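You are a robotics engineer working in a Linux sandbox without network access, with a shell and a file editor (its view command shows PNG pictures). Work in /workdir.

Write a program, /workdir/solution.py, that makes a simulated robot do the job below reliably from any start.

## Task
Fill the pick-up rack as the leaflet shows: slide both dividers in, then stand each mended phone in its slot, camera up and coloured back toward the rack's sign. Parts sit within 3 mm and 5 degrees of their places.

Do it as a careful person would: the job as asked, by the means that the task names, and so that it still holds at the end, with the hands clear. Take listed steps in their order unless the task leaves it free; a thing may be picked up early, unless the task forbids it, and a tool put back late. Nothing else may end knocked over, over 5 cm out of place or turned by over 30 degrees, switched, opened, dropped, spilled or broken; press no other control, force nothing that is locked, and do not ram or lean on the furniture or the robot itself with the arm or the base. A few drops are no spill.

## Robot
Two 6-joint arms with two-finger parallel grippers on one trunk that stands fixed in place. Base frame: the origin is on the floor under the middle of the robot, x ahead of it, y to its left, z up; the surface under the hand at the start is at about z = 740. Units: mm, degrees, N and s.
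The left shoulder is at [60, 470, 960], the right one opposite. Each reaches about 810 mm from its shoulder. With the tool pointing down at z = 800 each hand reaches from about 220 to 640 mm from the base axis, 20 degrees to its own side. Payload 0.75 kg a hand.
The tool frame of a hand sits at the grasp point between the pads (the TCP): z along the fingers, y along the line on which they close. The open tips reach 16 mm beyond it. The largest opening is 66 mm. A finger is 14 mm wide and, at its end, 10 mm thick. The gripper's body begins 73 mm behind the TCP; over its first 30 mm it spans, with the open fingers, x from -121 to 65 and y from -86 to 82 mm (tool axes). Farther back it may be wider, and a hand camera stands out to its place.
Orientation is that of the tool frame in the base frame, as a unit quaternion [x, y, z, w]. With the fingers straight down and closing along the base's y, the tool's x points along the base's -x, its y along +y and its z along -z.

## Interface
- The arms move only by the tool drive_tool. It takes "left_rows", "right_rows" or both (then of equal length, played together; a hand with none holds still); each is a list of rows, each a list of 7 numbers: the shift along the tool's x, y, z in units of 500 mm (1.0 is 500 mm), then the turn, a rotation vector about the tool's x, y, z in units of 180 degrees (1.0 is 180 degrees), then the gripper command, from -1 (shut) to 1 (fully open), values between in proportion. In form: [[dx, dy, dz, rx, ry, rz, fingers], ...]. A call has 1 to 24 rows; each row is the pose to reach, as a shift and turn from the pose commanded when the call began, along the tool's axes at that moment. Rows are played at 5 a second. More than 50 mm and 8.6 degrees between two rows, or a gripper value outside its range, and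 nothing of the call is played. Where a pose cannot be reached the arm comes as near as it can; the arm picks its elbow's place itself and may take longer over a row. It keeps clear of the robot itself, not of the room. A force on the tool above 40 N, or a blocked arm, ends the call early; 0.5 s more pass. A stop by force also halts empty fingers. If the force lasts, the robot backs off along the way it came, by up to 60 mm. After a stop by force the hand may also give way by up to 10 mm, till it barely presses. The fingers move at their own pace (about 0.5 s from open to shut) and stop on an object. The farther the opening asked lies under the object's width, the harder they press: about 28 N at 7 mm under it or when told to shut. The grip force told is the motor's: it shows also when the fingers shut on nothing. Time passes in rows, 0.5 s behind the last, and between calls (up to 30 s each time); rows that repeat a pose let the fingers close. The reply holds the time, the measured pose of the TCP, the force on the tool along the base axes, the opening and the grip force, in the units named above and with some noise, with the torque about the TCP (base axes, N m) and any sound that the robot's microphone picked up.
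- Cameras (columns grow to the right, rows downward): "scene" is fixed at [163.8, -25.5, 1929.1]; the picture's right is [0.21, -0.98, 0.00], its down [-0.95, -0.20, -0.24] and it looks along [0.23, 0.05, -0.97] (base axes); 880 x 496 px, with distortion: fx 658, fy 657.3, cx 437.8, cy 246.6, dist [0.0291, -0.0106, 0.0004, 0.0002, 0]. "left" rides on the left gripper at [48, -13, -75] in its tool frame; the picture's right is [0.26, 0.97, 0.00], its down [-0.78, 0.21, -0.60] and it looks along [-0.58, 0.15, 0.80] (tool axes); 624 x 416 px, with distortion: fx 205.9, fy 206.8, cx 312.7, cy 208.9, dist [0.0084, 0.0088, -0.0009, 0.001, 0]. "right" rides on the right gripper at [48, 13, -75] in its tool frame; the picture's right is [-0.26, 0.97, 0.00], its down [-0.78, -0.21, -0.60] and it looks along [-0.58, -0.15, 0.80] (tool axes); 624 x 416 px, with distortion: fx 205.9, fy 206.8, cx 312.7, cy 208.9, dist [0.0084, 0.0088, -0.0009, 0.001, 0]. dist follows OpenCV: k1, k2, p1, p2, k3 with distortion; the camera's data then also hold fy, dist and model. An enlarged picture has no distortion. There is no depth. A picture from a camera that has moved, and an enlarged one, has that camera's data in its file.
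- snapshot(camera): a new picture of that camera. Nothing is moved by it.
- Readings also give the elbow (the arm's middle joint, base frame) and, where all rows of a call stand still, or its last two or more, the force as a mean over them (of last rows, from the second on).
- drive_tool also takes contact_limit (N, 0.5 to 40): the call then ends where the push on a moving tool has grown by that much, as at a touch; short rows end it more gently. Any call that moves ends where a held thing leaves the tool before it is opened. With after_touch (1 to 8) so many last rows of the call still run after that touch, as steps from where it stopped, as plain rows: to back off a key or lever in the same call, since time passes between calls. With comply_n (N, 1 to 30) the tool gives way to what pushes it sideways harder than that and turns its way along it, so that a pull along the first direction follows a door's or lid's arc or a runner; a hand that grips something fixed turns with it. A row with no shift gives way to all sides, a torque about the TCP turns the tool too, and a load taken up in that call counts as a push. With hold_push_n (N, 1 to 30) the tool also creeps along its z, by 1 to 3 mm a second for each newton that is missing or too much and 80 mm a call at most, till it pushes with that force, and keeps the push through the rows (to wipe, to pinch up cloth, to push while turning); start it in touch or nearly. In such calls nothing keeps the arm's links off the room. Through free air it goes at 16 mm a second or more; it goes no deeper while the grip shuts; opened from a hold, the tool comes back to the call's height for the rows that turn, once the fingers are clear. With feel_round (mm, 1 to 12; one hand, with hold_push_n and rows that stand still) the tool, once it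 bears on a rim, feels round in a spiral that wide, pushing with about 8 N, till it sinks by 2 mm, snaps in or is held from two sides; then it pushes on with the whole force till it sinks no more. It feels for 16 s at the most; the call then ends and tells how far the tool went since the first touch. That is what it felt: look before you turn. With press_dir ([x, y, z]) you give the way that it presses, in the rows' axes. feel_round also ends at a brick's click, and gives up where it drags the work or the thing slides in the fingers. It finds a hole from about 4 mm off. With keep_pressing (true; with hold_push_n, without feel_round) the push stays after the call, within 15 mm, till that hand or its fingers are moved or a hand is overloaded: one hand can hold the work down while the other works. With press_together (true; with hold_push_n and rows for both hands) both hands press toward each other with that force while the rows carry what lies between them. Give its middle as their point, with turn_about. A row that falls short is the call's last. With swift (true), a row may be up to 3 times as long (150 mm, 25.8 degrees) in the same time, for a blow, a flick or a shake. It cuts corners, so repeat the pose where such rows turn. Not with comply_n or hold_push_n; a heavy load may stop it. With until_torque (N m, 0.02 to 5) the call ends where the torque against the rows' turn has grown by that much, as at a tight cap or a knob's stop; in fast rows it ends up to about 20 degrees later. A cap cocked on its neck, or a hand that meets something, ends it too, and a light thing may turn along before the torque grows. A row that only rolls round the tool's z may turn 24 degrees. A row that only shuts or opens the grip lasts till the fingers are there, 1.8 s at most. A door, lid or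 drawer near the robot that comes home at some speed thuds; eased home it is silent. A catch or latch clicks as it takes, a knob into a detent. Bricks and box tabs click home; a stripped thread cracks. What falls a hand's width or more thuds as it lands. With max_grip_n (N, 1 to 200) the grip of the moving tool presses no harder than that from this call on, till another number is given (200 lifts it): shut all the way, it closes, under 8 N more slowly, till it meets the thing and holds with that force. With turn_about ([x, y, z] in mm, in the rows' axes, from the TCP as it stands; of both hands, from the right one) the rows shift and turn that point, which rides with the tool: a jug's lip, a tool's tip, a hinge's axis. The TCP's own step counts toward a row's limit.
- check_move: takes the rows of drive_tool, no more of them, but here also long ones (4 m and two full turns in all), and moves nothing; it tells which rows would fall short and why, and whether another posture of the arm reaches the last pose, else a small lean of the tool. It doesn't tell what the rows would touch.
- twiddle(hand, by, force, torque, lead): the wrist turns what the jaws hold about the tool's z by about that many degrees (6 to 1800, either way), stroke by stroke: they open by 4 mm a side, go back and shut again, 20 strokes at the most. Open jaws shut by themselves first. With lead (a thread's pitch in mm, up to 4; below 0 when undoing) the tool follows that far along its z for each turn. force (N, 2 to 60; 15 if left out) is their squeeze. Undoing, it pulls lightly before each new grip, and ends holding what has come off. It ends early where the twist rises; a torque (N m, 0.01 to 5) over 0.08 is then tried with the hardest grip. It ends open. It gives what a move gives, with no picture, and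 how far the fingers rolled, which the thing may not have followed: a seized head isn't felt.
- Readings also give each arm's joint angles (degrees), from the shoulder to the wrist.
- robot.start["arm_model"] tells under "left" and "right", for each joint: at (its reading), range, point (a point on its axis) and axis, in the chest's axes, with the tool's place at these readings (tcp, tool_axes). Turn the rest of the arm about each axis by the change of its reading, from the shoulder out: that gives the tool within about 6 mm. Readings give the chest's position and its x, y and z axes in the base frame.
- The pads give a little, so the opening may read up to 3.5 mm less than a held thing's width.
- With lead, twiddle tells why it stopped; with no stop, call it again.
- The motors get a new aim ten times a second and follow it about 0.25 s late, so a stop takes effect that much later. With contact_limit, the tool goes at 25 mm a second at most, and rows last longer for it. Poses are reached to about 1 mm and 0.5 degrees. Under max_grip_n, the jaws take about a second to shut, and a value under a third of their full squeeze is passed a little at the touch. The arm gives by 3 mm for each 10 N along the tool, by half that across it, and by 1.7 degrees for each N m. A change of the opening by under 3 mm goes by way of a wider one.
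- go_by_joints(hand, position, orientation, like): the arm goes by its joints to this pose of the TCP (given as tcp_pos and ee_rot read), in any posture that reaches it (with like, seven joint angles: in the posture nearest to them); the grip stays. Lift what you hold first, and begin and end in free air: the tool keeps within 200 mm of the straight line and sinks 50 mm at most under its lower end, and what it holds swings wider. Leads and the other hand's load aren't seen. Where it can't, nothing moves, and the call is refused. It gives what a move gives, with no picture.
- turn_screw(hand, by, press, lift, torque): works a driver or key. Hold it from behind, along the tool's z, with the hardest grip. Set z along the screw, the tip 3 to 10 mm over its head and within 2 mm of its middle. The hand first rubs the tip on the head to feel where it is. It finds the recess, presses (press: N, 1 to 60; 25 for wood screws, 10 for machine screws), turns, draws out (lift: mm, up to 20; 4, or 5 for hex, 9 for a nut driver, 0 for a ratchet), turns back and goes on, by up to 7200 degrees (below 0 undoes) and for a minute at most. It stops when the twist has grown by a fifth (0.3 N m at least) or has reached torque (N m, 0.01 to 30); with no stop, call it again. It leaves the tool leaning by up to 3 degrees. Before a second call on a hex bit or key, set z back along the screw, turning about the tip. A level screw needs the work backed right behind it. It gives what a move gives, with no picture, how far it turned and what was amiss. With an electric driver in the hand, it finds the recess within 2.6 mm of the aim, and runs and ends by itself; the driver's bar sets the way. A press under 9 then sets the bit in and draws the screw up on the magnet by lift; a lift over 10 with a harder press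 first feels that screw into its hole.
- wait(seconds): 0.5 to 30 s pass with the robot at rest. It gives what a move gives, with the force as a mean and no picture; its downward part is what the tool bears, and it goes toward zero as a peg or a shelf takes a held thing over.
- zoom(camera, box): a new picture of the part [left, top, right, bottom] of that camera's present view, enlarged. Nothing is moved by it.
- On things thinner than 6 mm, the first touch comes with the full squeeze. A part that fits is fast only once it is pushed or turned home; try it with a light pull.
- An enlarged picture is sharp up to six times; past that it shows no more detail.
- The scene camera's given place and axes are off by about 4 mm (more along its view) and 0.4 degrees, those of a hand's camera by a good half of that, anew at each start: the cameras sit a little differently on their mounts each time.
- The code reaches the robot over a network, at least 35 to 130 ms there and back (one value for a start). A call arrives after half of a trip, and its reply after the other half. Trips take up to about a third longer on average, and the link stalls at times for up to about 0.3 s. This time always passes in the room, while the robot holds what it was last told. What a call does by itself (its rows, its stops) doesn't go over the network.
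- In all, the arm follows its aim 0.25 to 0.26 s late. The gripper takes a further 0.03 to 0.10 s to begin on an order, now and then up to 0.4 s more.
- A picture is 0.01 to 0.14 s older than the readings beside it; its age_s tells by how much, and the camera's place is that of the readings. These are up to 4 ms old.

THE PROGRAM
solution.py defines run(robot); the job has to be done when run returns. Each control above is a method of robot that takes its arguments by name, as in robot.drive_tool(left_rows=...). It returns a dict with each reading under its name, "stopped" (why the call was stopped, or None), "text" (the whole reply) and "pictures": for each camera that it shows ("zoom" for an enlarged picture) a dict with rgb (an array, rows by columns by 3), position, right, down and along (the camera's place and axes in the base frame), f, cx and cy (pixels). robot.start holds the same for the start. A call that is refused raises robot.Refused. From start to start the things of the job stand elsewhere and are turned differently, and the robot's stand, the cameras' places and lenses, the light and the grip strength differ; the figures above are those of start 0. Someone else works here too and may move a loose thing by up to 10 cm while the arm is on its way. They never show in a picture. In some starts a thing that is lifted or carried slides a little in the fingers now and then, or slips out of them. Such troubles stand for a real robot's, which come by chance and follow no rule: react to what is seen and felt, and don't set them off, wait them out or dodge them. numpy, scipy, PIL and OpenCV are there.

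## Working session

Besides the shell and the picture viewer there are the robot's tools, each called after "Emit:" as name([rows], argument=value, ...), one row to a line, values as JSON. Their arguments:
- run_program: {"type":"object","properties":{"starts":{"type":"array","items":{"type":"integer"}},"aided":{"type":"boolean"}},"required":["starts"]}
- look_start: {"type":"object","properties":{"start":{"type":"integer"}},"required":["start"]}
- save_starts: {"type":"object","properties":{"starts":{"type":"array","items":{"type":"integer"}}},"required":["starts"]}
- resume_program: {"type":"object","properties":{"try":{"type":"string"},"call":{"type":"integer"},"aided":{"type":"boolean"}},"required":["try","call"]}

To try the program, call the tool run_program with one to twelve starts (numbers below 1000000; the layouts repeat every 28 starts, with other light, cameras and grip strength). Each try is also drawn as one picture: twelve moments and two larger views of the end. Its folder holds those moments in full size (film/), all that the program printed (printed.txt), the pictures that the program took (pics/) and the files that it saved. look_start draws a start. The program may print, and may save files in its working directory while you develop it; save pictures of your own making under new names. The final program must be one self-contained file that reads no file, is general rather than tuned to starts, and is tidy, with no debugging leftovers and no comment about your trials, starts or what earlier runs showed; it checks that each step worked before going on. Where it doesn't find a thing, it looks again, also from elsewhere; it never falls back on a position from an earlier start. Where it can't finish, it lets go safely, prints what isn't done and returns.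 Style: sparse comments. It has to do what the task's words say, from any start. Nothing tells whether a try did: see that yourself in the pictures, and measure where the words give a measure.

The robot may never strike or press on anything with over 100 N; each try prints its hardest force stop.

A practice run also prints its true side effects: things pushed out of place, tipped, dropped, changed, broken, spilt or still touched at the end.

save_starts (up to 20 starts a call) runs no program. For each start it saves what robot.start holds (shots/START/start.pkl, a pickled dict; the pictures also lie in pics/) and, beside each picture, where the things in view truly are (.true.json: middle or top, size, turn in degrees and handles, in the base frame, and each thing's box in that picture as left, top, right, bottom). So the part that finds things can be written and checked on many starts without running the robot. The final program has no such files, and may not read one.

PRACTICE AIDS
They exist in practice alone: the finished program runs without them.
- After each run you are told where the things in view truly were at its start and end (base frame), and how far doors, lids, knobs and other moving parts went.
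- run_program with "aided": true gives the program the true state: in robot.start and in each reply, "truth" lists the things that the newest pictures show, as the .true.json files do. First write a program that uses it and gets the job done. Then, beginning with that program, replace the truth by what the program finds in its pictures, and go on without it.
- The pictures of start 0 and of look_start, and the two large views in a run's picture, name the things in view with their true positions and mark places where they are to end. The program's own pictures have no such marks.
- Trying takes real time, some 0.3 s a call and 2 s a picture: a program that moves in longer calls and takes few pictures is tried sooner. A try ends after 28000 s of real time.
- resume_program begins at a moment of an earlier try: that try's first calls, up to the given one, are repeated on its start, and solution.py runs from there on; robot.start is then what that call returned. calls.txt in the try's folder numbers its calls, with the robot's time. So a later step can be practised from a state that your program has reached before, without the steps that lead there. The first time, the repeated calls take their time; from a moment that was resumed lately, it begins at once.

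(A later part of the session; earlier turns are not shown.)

```bash
cd /workdir/dev; cat p4_vision.py
```

```text
# ---------------------------------------------------------------- fitting solids to pictures

DRAWS, SCATTER = np.random.default_rng(0).normal(size=(2500, 6)), np.random.default_rng(0).random((1500, 2))


def tone(rgb):
    """Two colour differences and the brightness, all logarithmic."""
    r, g, b = np.moveaxis(np.log(np.asarray(rgb, np.float32) + 12), -1, 0)
    return np.stack([(r - g) * 0.707, (r + g - 2 * b) * 0.408, (r + g + b) / 3], -1)


def unlike(tones, reference, shade=0.45):
    """How far tones lie from a reference tone. On strong colours hue counts most and shade least."""
    strength = np.hypot(*reference[:2])
    light = (tones[..., 2] - reference[2]) / (0.35 + 0.9 * strength)
    light = np.maximum(light, -shade * light)
    if strength < 0.13:
        return np.sqrt((((tones - reference)[..., :2] / 0.1) ** 2).sum(-1) + light ** 2)
    a, b = reference[:2] / strength
    along = np.maximum(tones[..., 0] * a + tones[..., 1] * b, 0)
    hue = (tones[..., 1] * a - tones[..., 0] * b) / (0.045 + 0.16 * along)
    return np.sqrt(hue ** 2 + (np.log((along + 0.06) / (strength + 0.06)) / 0.5) ** 2 + light ** 2)


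class View:
    """A picture without distortion. Poses called M are in the camera's frame."""

    def __init__(self, picture, gain=np.float32(1)):
        self.f, self.c = picture["f"], np.array([picture["cx"], picture["cy"]])
        U, _, V = np.linalg.svd(np.c_[picture["right"], picture["down"], picture["along"]])
        self.told = self.T = pose(U @ V, picture["position"])
        self.white = 255 * gain.min()
        self.image = np.minimum(picture["rgb"].astype(np.float32) * gain, self.white)
        self.size = np.array(self.image.shape[1::-1])
        self.blockers, self.camera, self.q = [], None, None

    def tone_of(self, colour, exposure=1):
        """How a colour shows in this picture, whose brightest values are cut off."""
        return tone(np.minimum(np.multiply(COLOURS[colour], exposure), self.white))

    def project(self, points):
        return self.pixels(apply(inv(self.T), points))

    def pixels(self, P):
        return self.c + self.f * P[..., :2] / np.maximum(P[..., 2:], 1e-3)

    def rays(self, u):
        return np.concatenate([(u - self.c) / self.f, np.ones(u.shape[:-1] + (1,))], -1)

    def inside(self, u, margin):
        return ((u >= margin) & (u <= self.size - 1 - margin)).all(-1)

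    def sample(self, u, image=None):
        u = u.astype(np.float32)
        return cv2.remap(self.image if image is None else image, u[..., 0], u[..., 1], cv2.INTER_LINEAR,
                         borderMode=cv2.BORDER_REPLICATE)

    def hidden(self, P):
        out = np.zeros(P.shape[:-1], bool)
        for solid, M in self.blockers:
            out |= hit(solid, M, P)[0] < 1
        return out

    def edge_points(self, solid, M, spacing):
        """Visible points on edges: on the solid, in the picture, their normals there, and which are outline."""
        E = solid.edges
        facing = ((E[:, 2:4] * (inv(M)[:3, 3] - E[:, :1])).sum(-1) > 0) & ~mirrors(solid, M, E[:, 2:4])
        rim = facing.sum(1) == 1
        shown = rim | (facing.all(1) & ((E[:, 2] * E[:, 3]).sum(1) < 0.8))
        inner = np.where(rim[:, None], -np.where(facing[:, :1], E[:, 3], E[:, 2]), unit(E[:, 4] - E[:, 0]))[shown]
        E, rim = E[shown], rim[shown]
        length = np.linalg.norm(self.pixels(apply(M, E[:, 0])) - self.pixels(apply(M, E[:, 1])), axis=1)
        ends = np.r_[0, np.cumsum(np.clip(length / spacing, 1e-3, 80))]
        at = np.arange(0.5, ends[-1])
        i = np.searchsorted(ends, at) - 1
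        X = E[i, 0] + ((at - ends[i]) / np.diff(ends)[i])[:, None] * (E[i, 1] - E[i, 0])
        P = apply(M, X)
        u = self.pixels(P)
        keep = (P[:, 2] > 20) & self.inside(u, 4) & ~self.hidden(P)
        if len(solid.pieces) > 1:
            keep &= hit(solid, M, P)[0] > 1 - 0.6 / np.linalg.norm(P, axis=1)
        along = unit(self.pixels(apply(M, X + 0.1 * unit(E[i, 1] - E[i, 0]))) - u)
        n = np.c_[-along[:, 1], along[:, 0]]
        inward = self.pixels(apply(M, X + 0.1 * inner[i])) - u
        n[(n * inward).sum(1) > 0] *= -1
        return X[keep], u[keep], n[keep], rim[i][keep]

    def profiles(self, u, n, offsets, blur):
        image = cv2.GaussianBlur(self.image, (0, 0), blur)
        line = u[:, None] + offsets[..., None] * n[:, None]
        side = np.c_[n[:, 1], -n[:, 0]][:, None]
        return sum(self.sample(line + k * side, image) for k in (-2, 0, 2)) / 3

    def slopes(self, M, X, n):
        """Pixels that edge points move along their normals, for each mm and degree of the solid."""
        P = apply(M, X)
        z = P[:, 2:]
        g = self.f * np.c_[n / z, -(n * P[:, :2]).sum(1, keepdims=True) / z ** 2] @ M[:3, :3]
        return np.c_[g, np.radians(np.cross(X, g))]

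    def colour_of(self, solid, M):
        """Taken from the faces that are seen most squarely, since gloss pales the others."""
        corners = np.clip(self.pixels(apply(M, solid.points)), 0, self.size - 1)
        u = corners.min(0) + np.ptp(corners, axis=0) * SCATTER
        depth, square, _ = facing(solid, M, self.rays(u))
        u, depth, square = u[square > 0], depth[square > 0], square[square > 0]
        shown = ~self.hidden(self.rays(u) * depth[:, None])
        if shown.sum() < 5:
            return np.zeros(3)
        return np.median(self.sample(u[None, shown & (square >= min(0.5, np.sort(square[shown])[-5] * 0.8))])[0], 0)


def mirrors(solid, M, normals):
    """A phone's screen seen nearly edge on shows only its surroundings."""
    return (normals[..., 2] < -0.99) & (solid is PHONE and aspect(M) > -0.3)


def aspect(M):
    """1 where a phone turns its back to the camera, -1 where it turns its screen."""
    return unit(inv(M)[:3, 3])[2]


def hit(solid, M, rays):
    back = inv(M)
    depth, face = solid.cast(back[:3, 3], rays.reshape(-1, 3) @ back[:3, :3].T)
    return depth.reshape(rays.shape[:-1]), face.reshape(rays.shape[:-1])


def facing(solid, M, rays):
    """Where rays meet a solid, the cosine of their slant (0 on a phone's screen, -1 for a miss) and the normals."""
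    depth, face = hit(solid, M, rays)
    normal = solid.planes[face, :3] @ M[:3, :3].T
    square = -(normal * unit(rays)).sum(-1) * ((solid.planes[face, 2] > -0.99) | (solid is not PHONE))
    return depth, np.where(face < 0, -1, square), normal


class Edges:
    """Points on a solid's edges, with a score for each offset at which the edge might truly lie."""

    def __init__(self, view, X, u, n, rim, scores, step):
        self.view, self.X, self.u, self.n, self.rim, self.scores = view, X, u, n, rim, scores
        self.step, self.reach = step * np.ones((len(X), 1)), scores.shape[1] // 2

    def search(self, M, root):
        """The best pose out of many drawn from the spread root."""
        J = self.view.slopes(M, self.X, self.n) @ root / self.step
        rows = np.arange(len(J))
        centre, spread = np.zeros(6), np.eye(6) * 1.2
        for _ in range(6):
            blur = np.clip(0.15 * np.sqrt(((J @ spread) ** 2).sum(1).mean()), 0.7, 3)
            scores = np.pad(gaussian_filter1d(self.scores.clip(0) ** 2, blur, axis=1) * blur, ((0, 0), (1, 1)))
            trial = centre + DRAWS @ spread.T
            at = np.clip(np.rint(trial @ J.T).astype(int) + self.reach + 1, 0, scores.shape[1] - 1)
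            best = trial[np.argsort(0.001 * (trial ** 2).sum(1) - scores[rows, at].mean(1))[:40]]
            centre, spread = best[:10].mean(0), np.linalg.cholesky(np.cov(best.T) * 1.5 + 1e-4 * np.eye(6))
        return M @ twist(root @ best[0])

    def settle(self, M, guess, root, wide):
        """Least squares on the pose and on how much blur swells the outline."""
        a, b, c = self.scores[:, :-2], self.scores[:, 1:-1], self.scores[:, 2:]
        weight = np.where((b > a) & (b >= c) & (b > 0.25), b, 0) ** 3
        place = np.arange(1 - self.reach, self.reach) + np.clip((a - c) / np.minimum(a - 2 * b + c, -1e-6), -1, 1) / 2
        prior, swell = block_diag(inv(root @ root.T), 2.0), 0.0
        for sigma in np.geomspace(wide, 0.8, 8):
            now = ((self.view.pixels(apply(M, self.X)) - self.u) * self.n).sum(1) + swell * self.rim
            error = place * self.step - now[:, None]
            w = weight * np.exp(-0.5 * (error / (sigma * self.step)) ** 2)
            total = w.sum(1)
            self.found = total / (total + 0.05)
            J = np.c_[self.view.slopes(M, self.X, self.n), self.rim]
            trust = self.found / (2 * self.step[:, 0]) ** 2
            H = J.T @ (J * trust[:, None])
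            pull = J.T @ (trust * (w * error).sum(1) / (total + 1e-9)) - prior @ np.r_[untwist(inv(guess) @ M), swell]
            step = np.linalg.solve(H + prior, pull)
            M, swell = M @ twist(step[:6]), swell + step[6]
        self.information = H[:6, :6] - np.outer(H[6, :6], H[6, :6]) / (H + prior)[6, 6]
        return M

    def result(self, M):
        weights = 1 / self.step[:, 0]
        return Fit(M, np.average(self.found, weights=weights), self.information, weights.sum())


def outline_edges(view, solid, M, colours, step, reach):
    X, u, n, rim = view.edge_points(solid, M, 6)
    if rim.sum() < 12:
        return None
    beside = view.rays(u[:, None] + np.array([-2.5, 2.5])[:, None] * step * n[:, None])
    _, square, normal = facing(solid, M, beside)
    keep = rim | (square >= 0).all(1) if len(solid.pieces) == 1 else rim & (square[:, 1] < 0)
    if keep.sum() < 12:
        return None
    X, u, n, rim, square = X[keep], u[keep], n[keep], rim[keep], np.where(rim, square[:, 0], square.min(1))[keep]
    more_lit = np.diff(normal[keep] @ view.T[2, :3])
    steps = np.maximum(step, 0.4 * view.f / apply(M, X)[:, 2:])
    real = view.profiles(u, n, np.arange(-reach - 3, reach + 4) * steps, 0.6 * step)
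    far = np.min([unlike(tone(real), tone(colour)) for colour in colours], 0)
    within, beyond = (far[:, :-6] + far[:, 1:-5]) / 2, (far[:, 5:-1] + far[:, 6:]) / 2
    against_light = np.clip(-2 * more_lit * np.sign((real[:, 4:-2] - real[:, 2:-4]).sum(2)), 0, 1)
    fitting = np.where(rim[:, None],
                       0.7 + 0.7 * (beyond - within) / (beyond + within + 0.3) - 0.15 * np.clip(within - 1.5, 0, 3),
                       0.9 - 0.25 * np.clip(np.maximum(within, beyond) - 1.5, 0, 3))
    if solid is PHONE:
        fitting += (0.8 - fitting) * np.clip(2.25 - 5 * abs(square[:, None]), 0, 1)
    fitting -= 0.35 * against_light * ~rim[:, None]
    change = np.linalg.norm(real[:, 4:-2] - real[:, 2:-4], axis=2)
    level = real[:, 3:-3].mean(2).min(1, keepdims=True) * 0.05 + 4
    peak = change / maximum_filter1d(change + 1e-3, 5, axis=1)
    scores = peak * change / (change + level) * gaussian_filter1d(fitting.clip(0.2, 1), 1.0, axis=1)
    return Edges(view, X, u, n, rim, scores, steps)


def face_shades(solid):
    normal, offset = solid.planes[:, :3], -solid.planes[:, 3]
    outer = ((abs(normal[:, 0]) > 0.99) & (offset > 128)) | ((abs(normal[:, 1]) > 0.99) & (offset > 57))
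    _, first, kind = np.unique(np.c_[np.round(normal * 2.4) + 0.0, outer], axis=0, return_index=True,
                               return_inverse=True)
    up = normal[first, 2]
    return kind.ravel(), np.where(up > 0.85, 1, np.where(up > 0.2, 0.88, np.where(outer[first], 0.66, 0.48)))


RACK_KIND, RACK_SHADE = face_shades(RACK)


def rack_edges(view, M, step, reach, learn):
    """The rack's edges lie close together, so whole rendered profiles are matched."""
    X, u, n, _ = view.edge_points(RACK, M, 7)
    half, none = 4, len(RACK_SHADE)
    rays = view.rays(u[:, None] + np.arange(-3 * half - 1, 3 * half + 2)[:, None] / 3 * step * n[:, None])
    depth, face = hit(RACK, M, rays)
    keep = ~view.hidden(rays[:, ::13] * np.minimum(depth[:, ::13, None], 2000)).any(1)
    if keep.sum() < 20:
        return None
    X, u, n, face = X[keep], u[keep], n[keep], face[keep]
    kind = np.where(face < 0, none, RACK_KIND[face])
    real = view.profiles(u, n, np.arange(-half - reach, half + reach + 1) * step, 0.55 * step)
    middle, coarse = real[:, reach:reach + 2 * half + 1], kind[:, 1::3]
    colours = np.r_[RACK_SHADE, 0][:, None] ** [1, 1, 1.6] * np.percentile(middle[coarse < none], 80, axis=0)
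    for k in range(none * learn):
        pure = (kind[:, :-2:3] == k) & (coarse == k) & (kind[:, 2::3] == k)
        if pure.sum() > 15:
            colours[k] = np.median(middle[pure], 0)
    light = (middle.sum(2) * (coarse < none)).sum(1) / (colours[coarse].sum((1, 2)) + 1)
    model = colours[kind] * (light.clip(0.3, 1.3)[:, None, None] if learn else 1)
    behind = np.where(coarse[:, :1] == none, real[:, 0], real[:, -1])
    model = np.where((kind == none)[..., None], behind[:, None], model)
    model = np.diff(gaussian_filter1d(model, 2.4, axis=1, mode="nearest")[:, 1::3], axis=1)
    model *= np.hanning(2 * half + 4)[2:-2, None] ** 0.5
    windows = np.lib.stride_tricks.sliding_window_view(np.diff(real, axis=1), 2 * half, axis=1)
    size = np.sqrt((model ** 2).sum((1, 2)))[:, None]
    scores = np.einsum("nsck,nkc->ns", windows, model) / (size + 3)
    scores /= np.sqrt((windows ** 2).sum((2, 3)) + (0.6 * size) ** 2 + 16)
    keep = size[:, 0] > 7
    if keep.sum() < 20:
        return None
    return Edges(view, X[keep], u[keep], n[keep], np.zeros(keep.sum()), scores[keep], step)


Fit = namedtuple("Fit", "M quality information points", defaults=[0.0, np.zeros((6, 6)), 0])


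def spread(*parts):
    """Root of the sum of spreads, each given as (frame within the solid's frame, six deviations or a root)."""
    total = np.zeros((6, 6))
    for T, deviations in parts:
        R = T[:3, :3]
        A = np.block([[R, np.radians(np.cross(T[:3, 3], R.T).T)], [np.zeros((3, 3)), R]])
        A = A @ (np.diag(deviations) if np.ndim(deviations) == 1 else deviations)
        total += A @ A.T
    return np.linalg.cholesky(total)


def fit_outline(view, solid, guess, root, colour):
    X, _, n, _ = view.edge_points(solid, guess, 12)
    span = 2.8 * np.sqrt(((view.slopes(guess, X, n) @ root) ** 2).sum(1).max(initial=0))
    first = np.clip(span / 25, 1.5, 3)
    M, colours = guess, [colour]
    if solid is PHONE and view.camera != "scene" and max(colour) > 210:
        # From close by, a light phone may be washed out.
        colours.append(np.minimum(np.multiply(colour, 1.7), view.white))
    for step, reach in (first, int(np.clip(span / first, 6, 35))), (1.5, 7), (1, 5), (1, 3):
        edges = outline_edges(view, solid, M, colours, step, reach)
        if edges is None:
            return Fit(guess)
        if M is guess:
            M = edges.settle(edges.search(M, root), guess, root, 1.5)
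        else:
            M = edges.settle(M, guess, root, reach / 2)
        colours = [view.colour_of(solid, M)] if solid is PHONE else colours
    return edges.result(M)


def turn_onto_rack(view, M, widest, rolls):
    """Turns the camera so that the rack's edges meet those in the picture best."""
    _, u, n, _ = view.edge_points(RACK, M, 9)
    if len(u) < 20:
        return M
    face = hit(RACK, M, view.rays(u[:, None] + np.array([-4, 4])[:, None] * n[:, None]))[1]
    contrast = np.diff(np.where(face < 0, 0.3, RACK_SHADE[RACK_KIND[face]]))[:, 0]
    grey = np.log(cv2.GaussianBlur(view.image[..., 0], (0, 0), 2.5) + 20)
    slope = np.dstack([cv2.Sobel(grey, cv2.CV_32F, 1, 0), cv2.Sobel(grey, cv2.CV_32F, 0, 1)]) / 8
    slope /= np.linalg.norm(slope, axis=2, keepdims=True) + 0.015
    rays = view.rays(u)
    axis = unit(rays.mean(0))
    across = unit(np.cross([0, 1, 0], axis))
    axes = np.array([across, np.cross(axis, across)])
    steps = np.arange(-widest, widest, max(np.degrees(3 / view.f), widest / 30))
    grid = np.stack(np.meshgrid(steps, steps), -1).reshape(-1, 2)
    best = -np.inf, np.eye(3)
    for roll in np.arange(-int(rolls / 1.5), int(rolls / 1.5) + 1) * 1.5:
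        P = rays @ rot(axis * roll).T
        moves = np.array([view.pixels(P @ rot(a).T) - view.pixels(P @ rot(-a).T) for a in axes]) / 2
        U = view.pixels(P).astype(np.float32) + np.tensordot(grid, moves, 1).astype(np.float32)
        score = (np.einsum("gnk,nk->gn", view.sample(U, slope), n.astype(np.float32)) * view.inside(U, 0)) @ contrast
        if score.max() > best[0]:
            best = score.max(), rot(grid[score.argmax()] @ axes) @ rot(axis * roll)
    return pose(best[1]) @ M


def onto_silhouette(view, M, guess, root):
    """Within the rack a fit can be off by the width of a chamfer; against the table it cannot."""
    for step, reach in (1.5, 7), (1, 5):
        edges = outline_edges(view, RACK, M, [COLOURS["rack"]], step, reach)
        if edges is not None:
            start = edges.search(M, np.diag([0.5, 2, 0.5, 0.05, 0.05, 0.4])) if step > 1 else M
            M = edges.settle(start, guess, root, 2)
    return M


def fit_rack(view, guess, root):
    widest = min(np.degrees(2.5 * np.linalg.norm(root[:3]) / np.linalg.norm(guess[:3, 3])), 9)
    M = guess
    if widest > 2.5 or view.camera == "scene":
        M = turn_onto_rack(view, guess, widest, max(widest, 2 * np.linalg.norm(root[5])))
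    for step, reach in (2.5, 6), (1.6, 5), (1, 5), (1, 3):
        if reach == 3:
            M = onto_silhouette(view, M, guess, root)
        edges = rack_edges(view, M, step, reach, step < 2)
        if edges is None:
            return Fit(guess)
        M = edges.settle(M, guess, root, reach * 0.6)
    return edges.result(M)
```

```bash
cd /workdir/dev; sed -n 1,440p p9_job.py
```

```text
# ---------------------------------------------------------------- the hands' skills

CARRY = {"left": [-48, 18, 78, 0, 84], "right": [62, 35, 55, 0, 85]}


def cheapest(costs, fits):
    return next((k for k in np.argsort(costs)[:np.isfinite(costs).sum()] if fits(k)), None)


class Hands:
    def __init__(self, robot):
        self.rig = Rig(robot)
        self.bench = Bench(self.rig)
        self.left, self.right = self.arms = self.rig.left, self.rig.right
        self.rack, self.rng = self.bench.rack, np.random.default_rng(0)
        self.berths = {arm: self.berth(arm) for arm in self.arms}

    def berth(self, arm):
        """Where an empty hand waits: swung outward, as far as it takes to give the scene camera a free view."""
        eye, shoulder = self.rig.cameras["scene"].T[:3, 3], SHOULDER[arm.side]
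        rays = lattice(box(215, 700, -580, 480, TABLE, TABLE), 15) - eye
        poses = [pose(rz(np.copysign(swing, shoulder[1])), shoulder) @ pose(ry(180), (325, 0, 70))
                 for swing in (45, 70, 90, 110)]
        return min(poses, key=lambda T: np.sum(Solid(arm_pieces(arm, arm.joints(T))).cast(eye, rays)[0] < 1))

    def other(self, arm):
        return self.left if arm is self.right else self.right

    def go(self, arm, T, floor=TABLE + 40):
        world = self.bench.world([self.other(arm)], floor=floor)
        x, y = self.bench.edge
        over_table = Solid([box(x + 90, 640, y + 120, 480, 0, 1000)])
        for speed in 0.8 if arm.load else 1, 0.5, 0.4, 0.3, 0.3:
            if not self.rig.drive(arm, find_path(world, arm, arm.joints(T), over_table, self.rng), speed):
                return
            if not arm.stretched():
                break
        raise Trouble(f"the {arm.side} arm was stopped on its way")

    def park(self, arm, floor=TABLE + 40):
        """Out of the way; a load stays over the table."""
        T = arm.tool(np.r_[CARRY[arm.side], arm.q[5]]) if arm.load else self.berths[arm]
        if apart(arm.tool(), T)[0] > 50:
            self.go(arm, T, floor)

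    def go_to_view(self, arm, target, distance, wanted):
        """Takes a camera to a roomy place to see a point from; wanted rates joint angles and camera poses."""
        self.park(self.other(arm))
        turn = Rotation.from_euler("ZYZ", self.rng.uniform([-180, 125, -180], [180, 180, 180], (2000, 3)), True)
        C = np.array([pose(R) for R in turn.as_matrix()]) @ arm.lens
        world = self.bench.world([self.other(arm)])
        for farther in 1, 1.3, 1.7:
            C[:, :3, 3] = target - C[:, :3, :3] @ unit(np.array([0, -0.46, 1])) * distance * farther
            q = arm.joints(C @ inv(arm.lens))
            best = cheapest(strain(q) + duration(q, arm.q) / 30 + wanted(q, C),
                            lambda k: arm_gap(world, arm, q[k], OPEN) > 45)
            if best is not None:
                return self.go(arm, arm.tool(q[best]))
        raise Trouble(f"no place for the {arm.side} camera to look from")

    def look(self, arm, thing, least=0.55):
        """Measures a thing at rest with a hand's camera. The load and the phones in it may hide the rack."""
        here = SimpleNamespace(camera=arm.side, q=arm.q, T=arm.tool() @ arm.lens)
        slack = np.linalg.norm(self.rig.calibration.doubt(here)[3:])
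        view = self.bench.zoom(arm.side, self.bench.extent(thing), 14 + 9 * slack)
        fit = self.bench.measure(thing, view)
        if fit.quality >= least:
            self.bench.note(thing, view, fit)
        elif not (thing is self.rack and arm.load and fit.points < 60):
            raise Trouble(f"the {thing.name} is not where it was")
        return view, fit

    def fit_lens(self, arm):
        """The camera's true place on the hand, from how it sees the fingers."""
        fingers = np.vstack([TIPS * [1, 0, 9], TIPS * [1, 1.6, -1]])
        view = self.rig.zoom(arm.side, apply(arm.tool(), fingers))
        view.blockers = []
        return fit_outline(view, fingers_solid(arm.width), inv(arm.mount), np.diag([2] * 3 + [0.05] * 3),
                           COLOURS["finger"])

    def calibrate(self, arm, thing, distance):
        """Looks at one thing from five different postures; the scene camera shows that it stayed put."""
        lenses, visited, failures, calibration = [], [], 0, self.rig.calibration

        def novelty(q, C):
            if not visited:
                return abs(q[:, 3:] - [0, 80, 0]).sum(1) / 50
            return -np.linalg.norm((q[:, None] - visited) / [20, 20, 30, 30, 15, 80], axis=2).min(1).clip(0, 4)

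        above, before = self.bench.from_above(thing)
        calibration.begin(arm, thing, above, before)
        self.bench.note(thing, above, before)
        arm.opening = OPEN
        while len(visited) - failures < 5:
            self.go_to_view(arm, thing.points().mean(0), distance, novelty)
            visited.append(arm.q)
            if len(lenses) < 3:
                lenses.append(self.fit_lens(arm))
                best = max(lenses, key=lambda fit: fit.quality)
                arm.lens = inv(best.M) if best.quality > 0.5 else arm.mount
            try:
                view, fit = self.look(arm, thing, 0.66 - 0.03 * failures)
                calibration.add(arm, view, fit)
                self.bench.note(thing, view, fit)
            except Trouble:
                failures += 1
                if failures > 3:
                    raise
        self.park(arm)
        after = self.bench.from_above(thing)[1]
        bearings = [unit(apply(fit.M, thing.block).mean(0)) for fit in (before, after)]
        if np.linalg.norm(bearings[0] - bearings[1]) * after.M[2, 3] > 3:
            raise Trouble(f"the {thing.name} has moved")

    def inspect_load(self, arm, free=True):
        """Measures how the load lies in the fingers: as it was seized, slid a little or, in free air, turned far."""
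        thing, grasp = arm.load, arm.grasp
        view = self.bench.zoom(arm.side, apply(arm.load_pose(), thing.hull_points), 30)

        def attempt(slide, turn=0):
            G = arm.seized @ PADS @ pose(ry(turn)) @ inv(PADS)
            root = spread((G @ PADS, [1.2 * slide, 0.8, slide, 3.5 if grasp.width > 20 else 0.6, 1.3 * slide, 0.6]))
            fit = self.bench.fit(thing, view, view.T @ inv(arm.lens) @ inv(G), root)
            between_pads = thing.solid.distance((inv(arm.lens @ fit.M) @ PADS)[:3, 3]) < 6
            return fit._replace(quality=fit.quality * between_pads)

        fit = still = attempt(1)
        if still.points < 25 and not free:
            return
        slid = attempt(6)
        if slid.quality > max(still.quality + 0.04, 0.7 * still.quality + 0.25):
            fit = slid
        if fit.quality < 0.5 and free:
            view = self.bench.zoom(arm.side, apply(arm.tool(), box(-90, 90, -50, 50, -20, 120)))
            turned = max((attempt(7, turn) for turn in range(-80, 81, 20)), key=lambda fit: fit.quality)
            fit = turned if turned.quality > 0.6 else fit
        arm.askew = arm.askew + 1 if fit.quality < 0.35 else 0
        if arm.askew:
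            raise Trouble(f"the {thing.name} lies askew in the {arm.side} hand")
        arm.grasp = grasp._replace(G=inv(arm.lens @ fit.M))
        if fit is not still:
            arm.seized = arm.grasp.G
        thing.pose = arm.load_pose()

    def close_on(self, arm, thing, grasp, look):
        """From the standoff: looks again, moves in and shuts the fingers."""
        clear, wide = overlap(thing.solid, grasp), grasp.width > 20
        depth = bite(grasp.G) if wide and not grasp.final else 7
        tips = TIPS * [1, grasp.opening / OPEN, 1]
        self.rig.line(arm, thing.pose @ grasp.G @ shift(z=-clear - 10))
        look()
        T = thing.pose @ grasp.G

        def miss(back, tolerance):
            return abs((apply(shift(z=back) @ inv(T) @ arm.tool(), tips) - tips) / tolerance).max()

        self.rig.settle(arm, T @ shift(z=-clear), lambda: miss(clear, [4, 1.3 if wide else 2.5, 4]),
                        T @ shift(z=-clear - 12))
        try:
            # A first short step shows whether a fingertip has come down on top of it.
            spare = depth - 7 if depth > 9 else 0
            for back in [clear - 15] * int(clear > 22 + spare) + [spare]:
                self.rig.settle(arm, T @ shift(z=-back), lambda: miss(back, [6, 2.5, 3 if back else 2]), None,
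                                0.25, False, 2)
                if miss(back, [10, 5, np.clip(depth - spare - 2.8, 2, 5) if wide else 5]) > 1:
                    raise Trouble(f"the fingers do not get round the {thing.name}")
            # A deeper hold is firmer, but what the phone lies on may be in the way.
            for back in 0, spare:
                if spare and miss(0, [10, 5, 2.5]) > 1:
                    self.rig.line(arm, T @ shift(z=-back), 0.25, free=False)
            G = inv(thing.pose) @ arm.tool()
            self.rig.grip(arm, 0, ease=True)
            if not arm.holds(grasp):
                raise Trouble(f"the fingers did not get the {thing.name}")
        except Trouble:
            thing.misses.append(T)
            self.let_go(arm, grasp.opening, clear + 25)
            raise
        arm.load, arm.seized, arm.askew = thing, squared(G), 0
        arm.grasp = grasp._replace(G=arm.seized)
        thing.seat, thing.checked, thing.sought, thing.misses = None, False, False, []
        thing.expect(arm.load_pose())

    def let_go(self, arm, opening, distance):
        arm.load = None
        self.rig.grip(arm, opening)
        self.rig.line(arm, arm.tool() @ shift(z=-distance), 0.4, free=False)

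    def put_back(self, arm):
        """Sets a divider down in its stand and a phone on bare table, as low and as level as the grip allows."""
        thing, G, opening = arm.load, arm.grasp.G, arm.grasp.opening
        if thing.solid is DIVIDER:
            P, cost = thing.home @ np.array([pose(rx(lean)) for lean in range(-40, 41, 4)]), 0
            level = apply(thing.home, thing.block)[:, 2].min()
        else:
            tilts = self.rng.normal(size=(5000, 3)) * [1, 1, 0] * self.rng.choice([1, 12, 35], (5000, 1))
            P = np.array([pose(rz(self.rng.uniform(0, 360)) @ rot(tilt) @ ry(self.rng.choice([0, 180])))
                          for tilt in tilts])
            P[:, :2, 3], level = self.rng.uniform(self.bench.edge + 90, [560, 450], (len(P), 2)), TABLE
            cost = 30 * (self.bench.ground_under(apply(P, thing.hull_points), 15) > TABLE).mean(1)
            cost += 14 * (P[:, 2, 2] < 0) + np.linalg.norm(abs(P[:, :2, 3]) - [430, 200], axis=1) / 50
        lowest = apply(P, np.vstack([thing.block, apply(G, hand_model(round(opening)).solid.points)]))[..., 2].min(1)
        P[:, 2, 3] += level + 2 - lowest
        q = arm.joints(np.array([P @ G, shift(z=50) @ P @ G, P @ G @ shift(z=-40)]))
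        load = thing if thing.solid is PHONE else None
        world = self.bench.world([self.other(arm)], floor=TABLE - 30, filled=bool(load))
        best = cheapest(cost + strain(q).max(0) + (P[:, 2, 3] - level) / 2,
                        lambda k: arm_gap(world, arm, q[:, k], opening, arm.grasp, load).min() > (12 if load else 0))
        if best is None:
            raise Trouble(f"no way to lay the {thing.name} down")
        self.go(arm, shift(z=50) @ P[best] @ G)
        self.rig.line(arm, P[best] @ G, 0.2, free=False)
        thing.expect(None)
        self.let_go(arm, opening, 40)

    def ground_costs(self, T, bites):
        """For picking poses: the hand's body must clear the ground, and a fingertip may land on a mat's block."""
        body, heels = apply(T, hand_model(OPEN).body), apply(T, HEELS)
        room = (body[..., 2] - self.bench.ground_under(body, 8)).min(1)
        blocked = (np.minimum(self.bench.ground_under(heels), MAT) - heels[..., 2]).max(1).clip(0)
        return np.where(room > 0, (8 - room).clip(0) / 1.5, np.inf) + 2 * (5.5 - bites + blocked).clip(0, 4)

    def easiest_pick(self, arm, thing, world, P, costs, least):
        """Which of these poses of a lying phone, each with its cost, is best to pick it up from; None if none."""
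        grasps = top_grasps(thing.pose)
        G = np.array([grasp.G for grasp in grasps]).reshape(-1, 4, 4)
        costs = costs[:, None] + [grasp.cost for grasp in grasps] + self.ground_costs(thing.pose @ G, bite(G))
        q = arm.joints(P[:, None] @ np.array([G, G @ shift(z=-STANDOFF)])[:, None]).reshape(2, -1, 6)
        best = cheapest(costs.ravel() + strain(q).max(0), lambda k: arm_gap(world, arm, q[:, k], OPEN).min() > least)
        return None if best is None else best // len(G)

    def hemmed_in(self, thing, filled):
        """Whether a phone lies near the rack, as it is or filled, and neither hand can get at it there."""
        if thing.pose is None or not self.bench.loose(thing) or apart(thing.pose, self.rack.pose)[0] > 320:
            return False
        loose = [t for t in self.bench.phones + self.bench.dividers if self.bench.loose(t)]
        world = self.bench.world(but=loose, floor=TABLE - 30, filled=filled)
        return all(self.easiest_pick(arm, thing, world, thing.pose[None], np.zeros(1), -2) is None for arm in self.arms)

    def drag_goal(self, arm, thing, world):
        """The straight move over bare table after which a phone is easiest to pick up, or None."""
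        lengths = np.arange(12, 260, 12)
        moves = np.array([[pose(p=length * rz(angle)[:, 0]) for length in lengths] for angle in range(0, 360, 8)])
        P = moves @ thing.pose
        points, gap = apply(P, thing.hull_points), world.distance(apply(thing.pose, thing.hull_points)).min()
        raised = (self.bench.ground_under(points) > TABLE) & (PHONE.distance(apply(inv(thing.pose), points)) > 8)
        squeeze = (min(gap, 10) - world.distance(points).min(-1)).clip(0)
        cost = np.where(squeeze < 9, 2 * squeeze + 60 * raised.mean(-1), np.inf)
        cost = np.maximum.accumulate(cost, 1) + lengths / 15 + self.rng.uniform(0, 4, (len(P), 1))
        free = (cost < np.inf) & (lengths > 30) & (P[..., :2, 3] > self.bench.edge + 50).all(-1)
        best = self.easiest_pick(arm, thing, world, P[free], cost[free], 3)
        return None if best is None else moves[free][best, :3, 3]

    def plan_drag(self, arm, thing):
        """Where the fingertips press on a phone and how far they can take it toward its goal, or None."""
        world = self.bench.world(but=[thing], floor=TABLE - 30)
        goal, T = self.drag_goal(arm, thing, world), thing.pose @ upper_face(thing.pose) @ PRESSES
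        for length in () if goal is None else np.geomspace(np.linalg.norm(goal), 25, 5):
            way = np.outer(np.linspace(0, length, 4), unit(goal))
            q = arm.joints(np.array([pose(p=p) @ T for p in [*way, *(way[[0, -1]] + [0, 0, 40])]]))
            best = cheapest(strain(q).max(0) + abs(PRESS_OPTIONS) @ [0.15, 0.06, 0, 0.1],
                            lambda k: arm_gap(world, arm, q[:, k], 0).min() > 0)
            if best is not None:
                return T[best], way[-1]
        return None

    def drag(self, thing):
        """Presses shut fingertips on a phone that is far off or hemmed in and draws it clear; False if it cannot."""
        arm = min(self.arms, key=lambda arm: np.linalg.norm(thing.pose[:3, 3] - SHOULDER[arm.side]))
        plan, planned = self.plan_drag(arm, thing), thing.pose
        if plan is None:
            return False
        T, move = plan
        self.park(self.other(arm))
        arm.opening, thing.misses = 0, []
        self.go(arm, shift(z=40) @ T)
        self.look(arm, thing)
        T = shift(*(thing.pose - planned)[:3, 3]) @ T
        thing.expect(None)
        # Led by this much at the shoulder alone, the soft arm presses straight down with a few newtons.
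        path = arm.joints(np.array([pose(p=p) @ T for p in np.linspace(0 * move, move, 20)])) + [0, 1.3, 0, 0, 0, 0]
        try:
            for height in 20, 6:
                self.rig.line(arm, shift(z=height) @ T, 0.3, free=False)
            if not self.rig.drive(arm, path[:1], 0.15, free=False):
                self.rig.drive(arm, path, 0.15, free=False)
        finally:
            self.rig.line(arm, shift(z=45) @ arm.tool(), 0.3, free=False)
        return True

    def in_the_air(self):
        """Many poses of a load over the table, and the place that is best for it."""
        P = np.array([pose(R) for R in Rotation.random(3000, self.rng).as_matrix()])
        middle = np.array([self.bench.edge[0] + 200, 0, 880])
        P[:, :3, 3] = middle + self.rng.uniform([-70, -120, 0], [90, 160, 170], (3000, 3))
        return P, middle

    def show(self, arm):
        """Holds a phone's back up to the scene camera to tell which end has the lenses."""
        self.park(self.other(arm))
        thing, P, world = arm.load, self.in_the_air()[0], self.bench.world([self.other(arm)])
        q = arm.joints(P @ arm.grasp.G)
        eye = unit(self.rig.cameras["scene"].T[:3, 3] - P[:, :3, 3])
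        best = cheapest(strain(q) + duration(q, arm.q) / 20 + 15 * (1 - (P[:, :3, 2] * eye).sum(1)),
                        lambda k: arm_gap(world, arm, q[k], OPEN, arm.grasp, thing) > 30)
        if best is None:
            raise Trouble(f"no way to show the {thing.name}")
        self.go(arm, arm.tool(q[best]))
        self.inspect_load(arm)
        thing.expect(arm.load_pose(), ROUGH)
        view, fit = self.bench.from_above(thing)
        turn = thing.weigh_ends(camera_end(view, fit.M))
        arm.seized, arm.grasp = turn @ arm.seized, arm.grasp._replace(G=turn @ arm.grasp.G)
        thing.end += 0.4

    def meeting(self, giver, taker, grasp):
        """A pose of the load over the table that both hands reach with ease, or None."""
        (P, middle), world = self.in_the_air(), self.bench.world()
        for scale in 1, 0.5, 0:
            q = [arm.joints(np.array([P @ G, P @ G @ shift(z=-STANDOFF)]))
                 for arm, G in ((giver, giver.grasp.G), (taker, grasp.G))]
            cost = strain(q[0]).max(0) + strain(q[1]).max(0) + duration(q[0][0], giver.q) / 12
            cost += np.linalg.norm((P[:, :3, 3] - middle) / [70, 150, 50], axis=1)
            best = np.argsort(cost)[:80]
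            gap = np.minimum(arm_gap(world, giver, q[0][:, best], OPEN, giver.grasp, giver.load),
                             arm_gap(world, taker, q[1][:, best], OPEN)).min(0)
            a, b = (bone_points(arm.bones(angles[0, best])) for arm, angles in zip((giver, taker), q))
            gap = np.minimum(gap, np.linalg.norm(a[:, :, None] - b[:, None], axis=3).min((1, 2)) - 2 * BONE)
            cost = cost[best] + np.where(gap > 20, np.clip(50 - gap, 0, 50) / 8, np.inf)
            P = P[best[np.argsort(cost)[:min(10, np.isfinite(cost).sum())]]]
            if not len(P) or not scale:
                return P[0] if len(P) else None
            steps = self.rng.normal(size=(60, 6)) * scale * [25, 25, 25, 10, 10, 10]
            P = np.concatenate([P] + [P @ twist(step) for step in steps])


# ---------------------------------------------------------------- the job


def entry(thing):
    """How far over its seat a thing is just clear of the rack."""
    if thing.solid is DIVIDER:
        return STEPS[0] - GROOVE_FLOOR
    row = SLOT_Y.index(thing.place[1, 3])
    return STEPS[row] - SLOT_FLOORS[row]


def seating(thing, grasps):
    """The tool's poses over a slot and on its way back, in the rack's frame."""
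    seated = thing.place @ np.array([grasp.G for grasp in grasps])
    return np.array([shift(z=z) @ seated for z in (0, entry(thing), entry(thing) + 25)] + [seated @ shift(z=-35)])


def crowding(world, T, grasp, least=-1.5):
    gap = hand_gap(world, T, grasp.width + 8, 4).min()
    return max(7 - gap, 0) + 5 * max(2 - gap, 0) if gap > least else np.inf


class Job(Hands):
    slid = np.zeros(3)

    def final_costs(self, thing, grasps, least=-1.5):
        """What it costs the right hand to seat a thing with each of these grasps."""
        world, T = self.bench.world(but=[thing], floor=TABLE), self.rack.pose @ seating(thing, grasps)
        cost = strain(self.right.joints(T)).max(0)
        for k in np.flatnonzero(np.isfinite(cost)):
            cost[k] += crowding(world, T[:, k], grasps[k], least)
        return cost

    def rack_costs(self, poses):
        """How hard the awkward slots are to fill, for each of these poses of the empty rack."""
        pieces, total = list(RACK.corners), 0
        for thing in sum(self.steps(), []):
            grasps = DIVIDER_GRASPS if thing.solid is DIVIDER else FINALS
            T, world = seating(thing, grasps), Solid(pieces)
            cost = np.array([grasp.cost + crowding(world, T[:, k], grasp) for k, grasp in enumerate(grasps)])
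            if thing.solid is DIVIDER and thing.pose is not None and self.bench.loose(thing):
                picks = [[thing.pose @ grasp.G @ shift(z=-back) for grasp in grasps] for back in (0, STANDOFF)]
                cost += strain(self.right.joints(np.array(picks))).max(0).clip(0, 120)
            T, cost = T[:, cost < cost.min() + 60], cost[cost < cost.min() + 60]
            total += (cost + strain(self.right.joints(poses[:, None, None] @ T)).max(1)).min(1).clip(8, 120) - 8
            pieces.append(apply(thing.place, thing.block))
        return total

    def handier_pose(self):
        """A pose for the empty rack close to where it stood, if its slots or the phones are much easier to reach."""
        out = unit((self.rack.pose[:3, 3] - SHOULDER["right"]) * [1, 1, 0])
        offsets = [np.zeros(2)] + [r * (rz(angle) @ out)[:2] for r in (15, 30, 44) for angle in range(0, 360, 30)]
        totals = np.array([self.slid] + [[*offset, turn] for offset in offsets for turn in np.linspace(-25, 25, 9)])
        P = np.array([shift(x, y) @ self.rack.pose @ pose(rz(turn)) for x, y, turn in totals - self.slid])
        world = self.bench.world(but=[self.rack] + self.bench.riders(self.rack), floor=TABLE - 30)
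        points = apply(P, self.rack.hull_points)
        gap, inset = world.distance(points).min(1), (points[..., :2] - self.bench.edge).min((1, 2))
        cost = self.rack_costs(P) + (np.hypot(*totals.T[:2]) / 24) ** 3 + abs(totals[:, 2] / 15) ** 3
        for phone in self.bench.phones:
            if self.hemmed_in(phone, False):
                cost += (170 - np.linalg.norm(points - phone.pose[:3, 3], axis=2).min(1)).clip(0) / 1.2
        cost[(gap < min(gap[0], 15)) | (inset < min(inset[0], 0))] = np.inf
        return P[cost.argmin()] if cost.min() < cost[0] - 12 else None

    def draw_rack_near(self):
        """Slides the rack by the top of its back wall, but only while it holds no phone."""
        goal = None if any(phone.seat is not None for phone in self.bench.phones) else self.handier_pose()
        if goal is None:
            return
        arm, wall = self.right, Thing("rack's back wall", WALL, "rack")
        ends = np.array([self.rack.pose, goal]) @ WALL_PLACE
        T = ends[:, None] @ np.array([grasp.G for grasp in WALL_GRASPS])
        q, world = arm.joints(np.vstack([T, T @ shift(z=-STANDOFF)])), self.bench.world(but=[self.rack])
        best = cheapest(strain(q).max(0) + abs(q[1] - q[0]).max(1) / 10 + [grasp.cost for grasp in WALL_GRASPS],
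                        lambda k: arm_gap(world, arm, q[::2, k], 30).min() > 10)
        if best is None:
            return

        def look():
            self.look(arm, self.rack, 0.45)
            wall.expect(self.rack.pose @ WALL_PLACE)

        grasp, step = WALL_GRASPS[best], planar_step(self.rack.pose, goal)
        self.park(self.left)
        arm.opening = grasp.opening
        self.go(arm, T[0, best] @ shift(z=-STANDOFF))
        look()
        self.close_on(arm, wall, grasp, look)
        before = self.rack.pose
        try:
            self.rig.line(arm, shift(z=1) @ shift(*step[:2]) @ before @ pose(rz(step[2])) @ inv(before) @ arm.tool(),
                          0.15, free=False)
        finally:
            self.rack.pose = levelled(arm.tool() @ inv(arm.grasp.G) @ inv(WALL_PLACE))
            self.slid = self.slid + planar_step(before, self.rack.pose)
            self.let_go(arm, grasp.opening, 60)
        self.recover()

    def choose_grasp(self, thing, keep=None):
        """The arm and grasp that make for the easiest way from where a thing lies to its place."""
        divider = thing.solid is DIVIDER
        grasps = DIVIDER_GRASPS if divider else top_grasps(thing.pose)
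```

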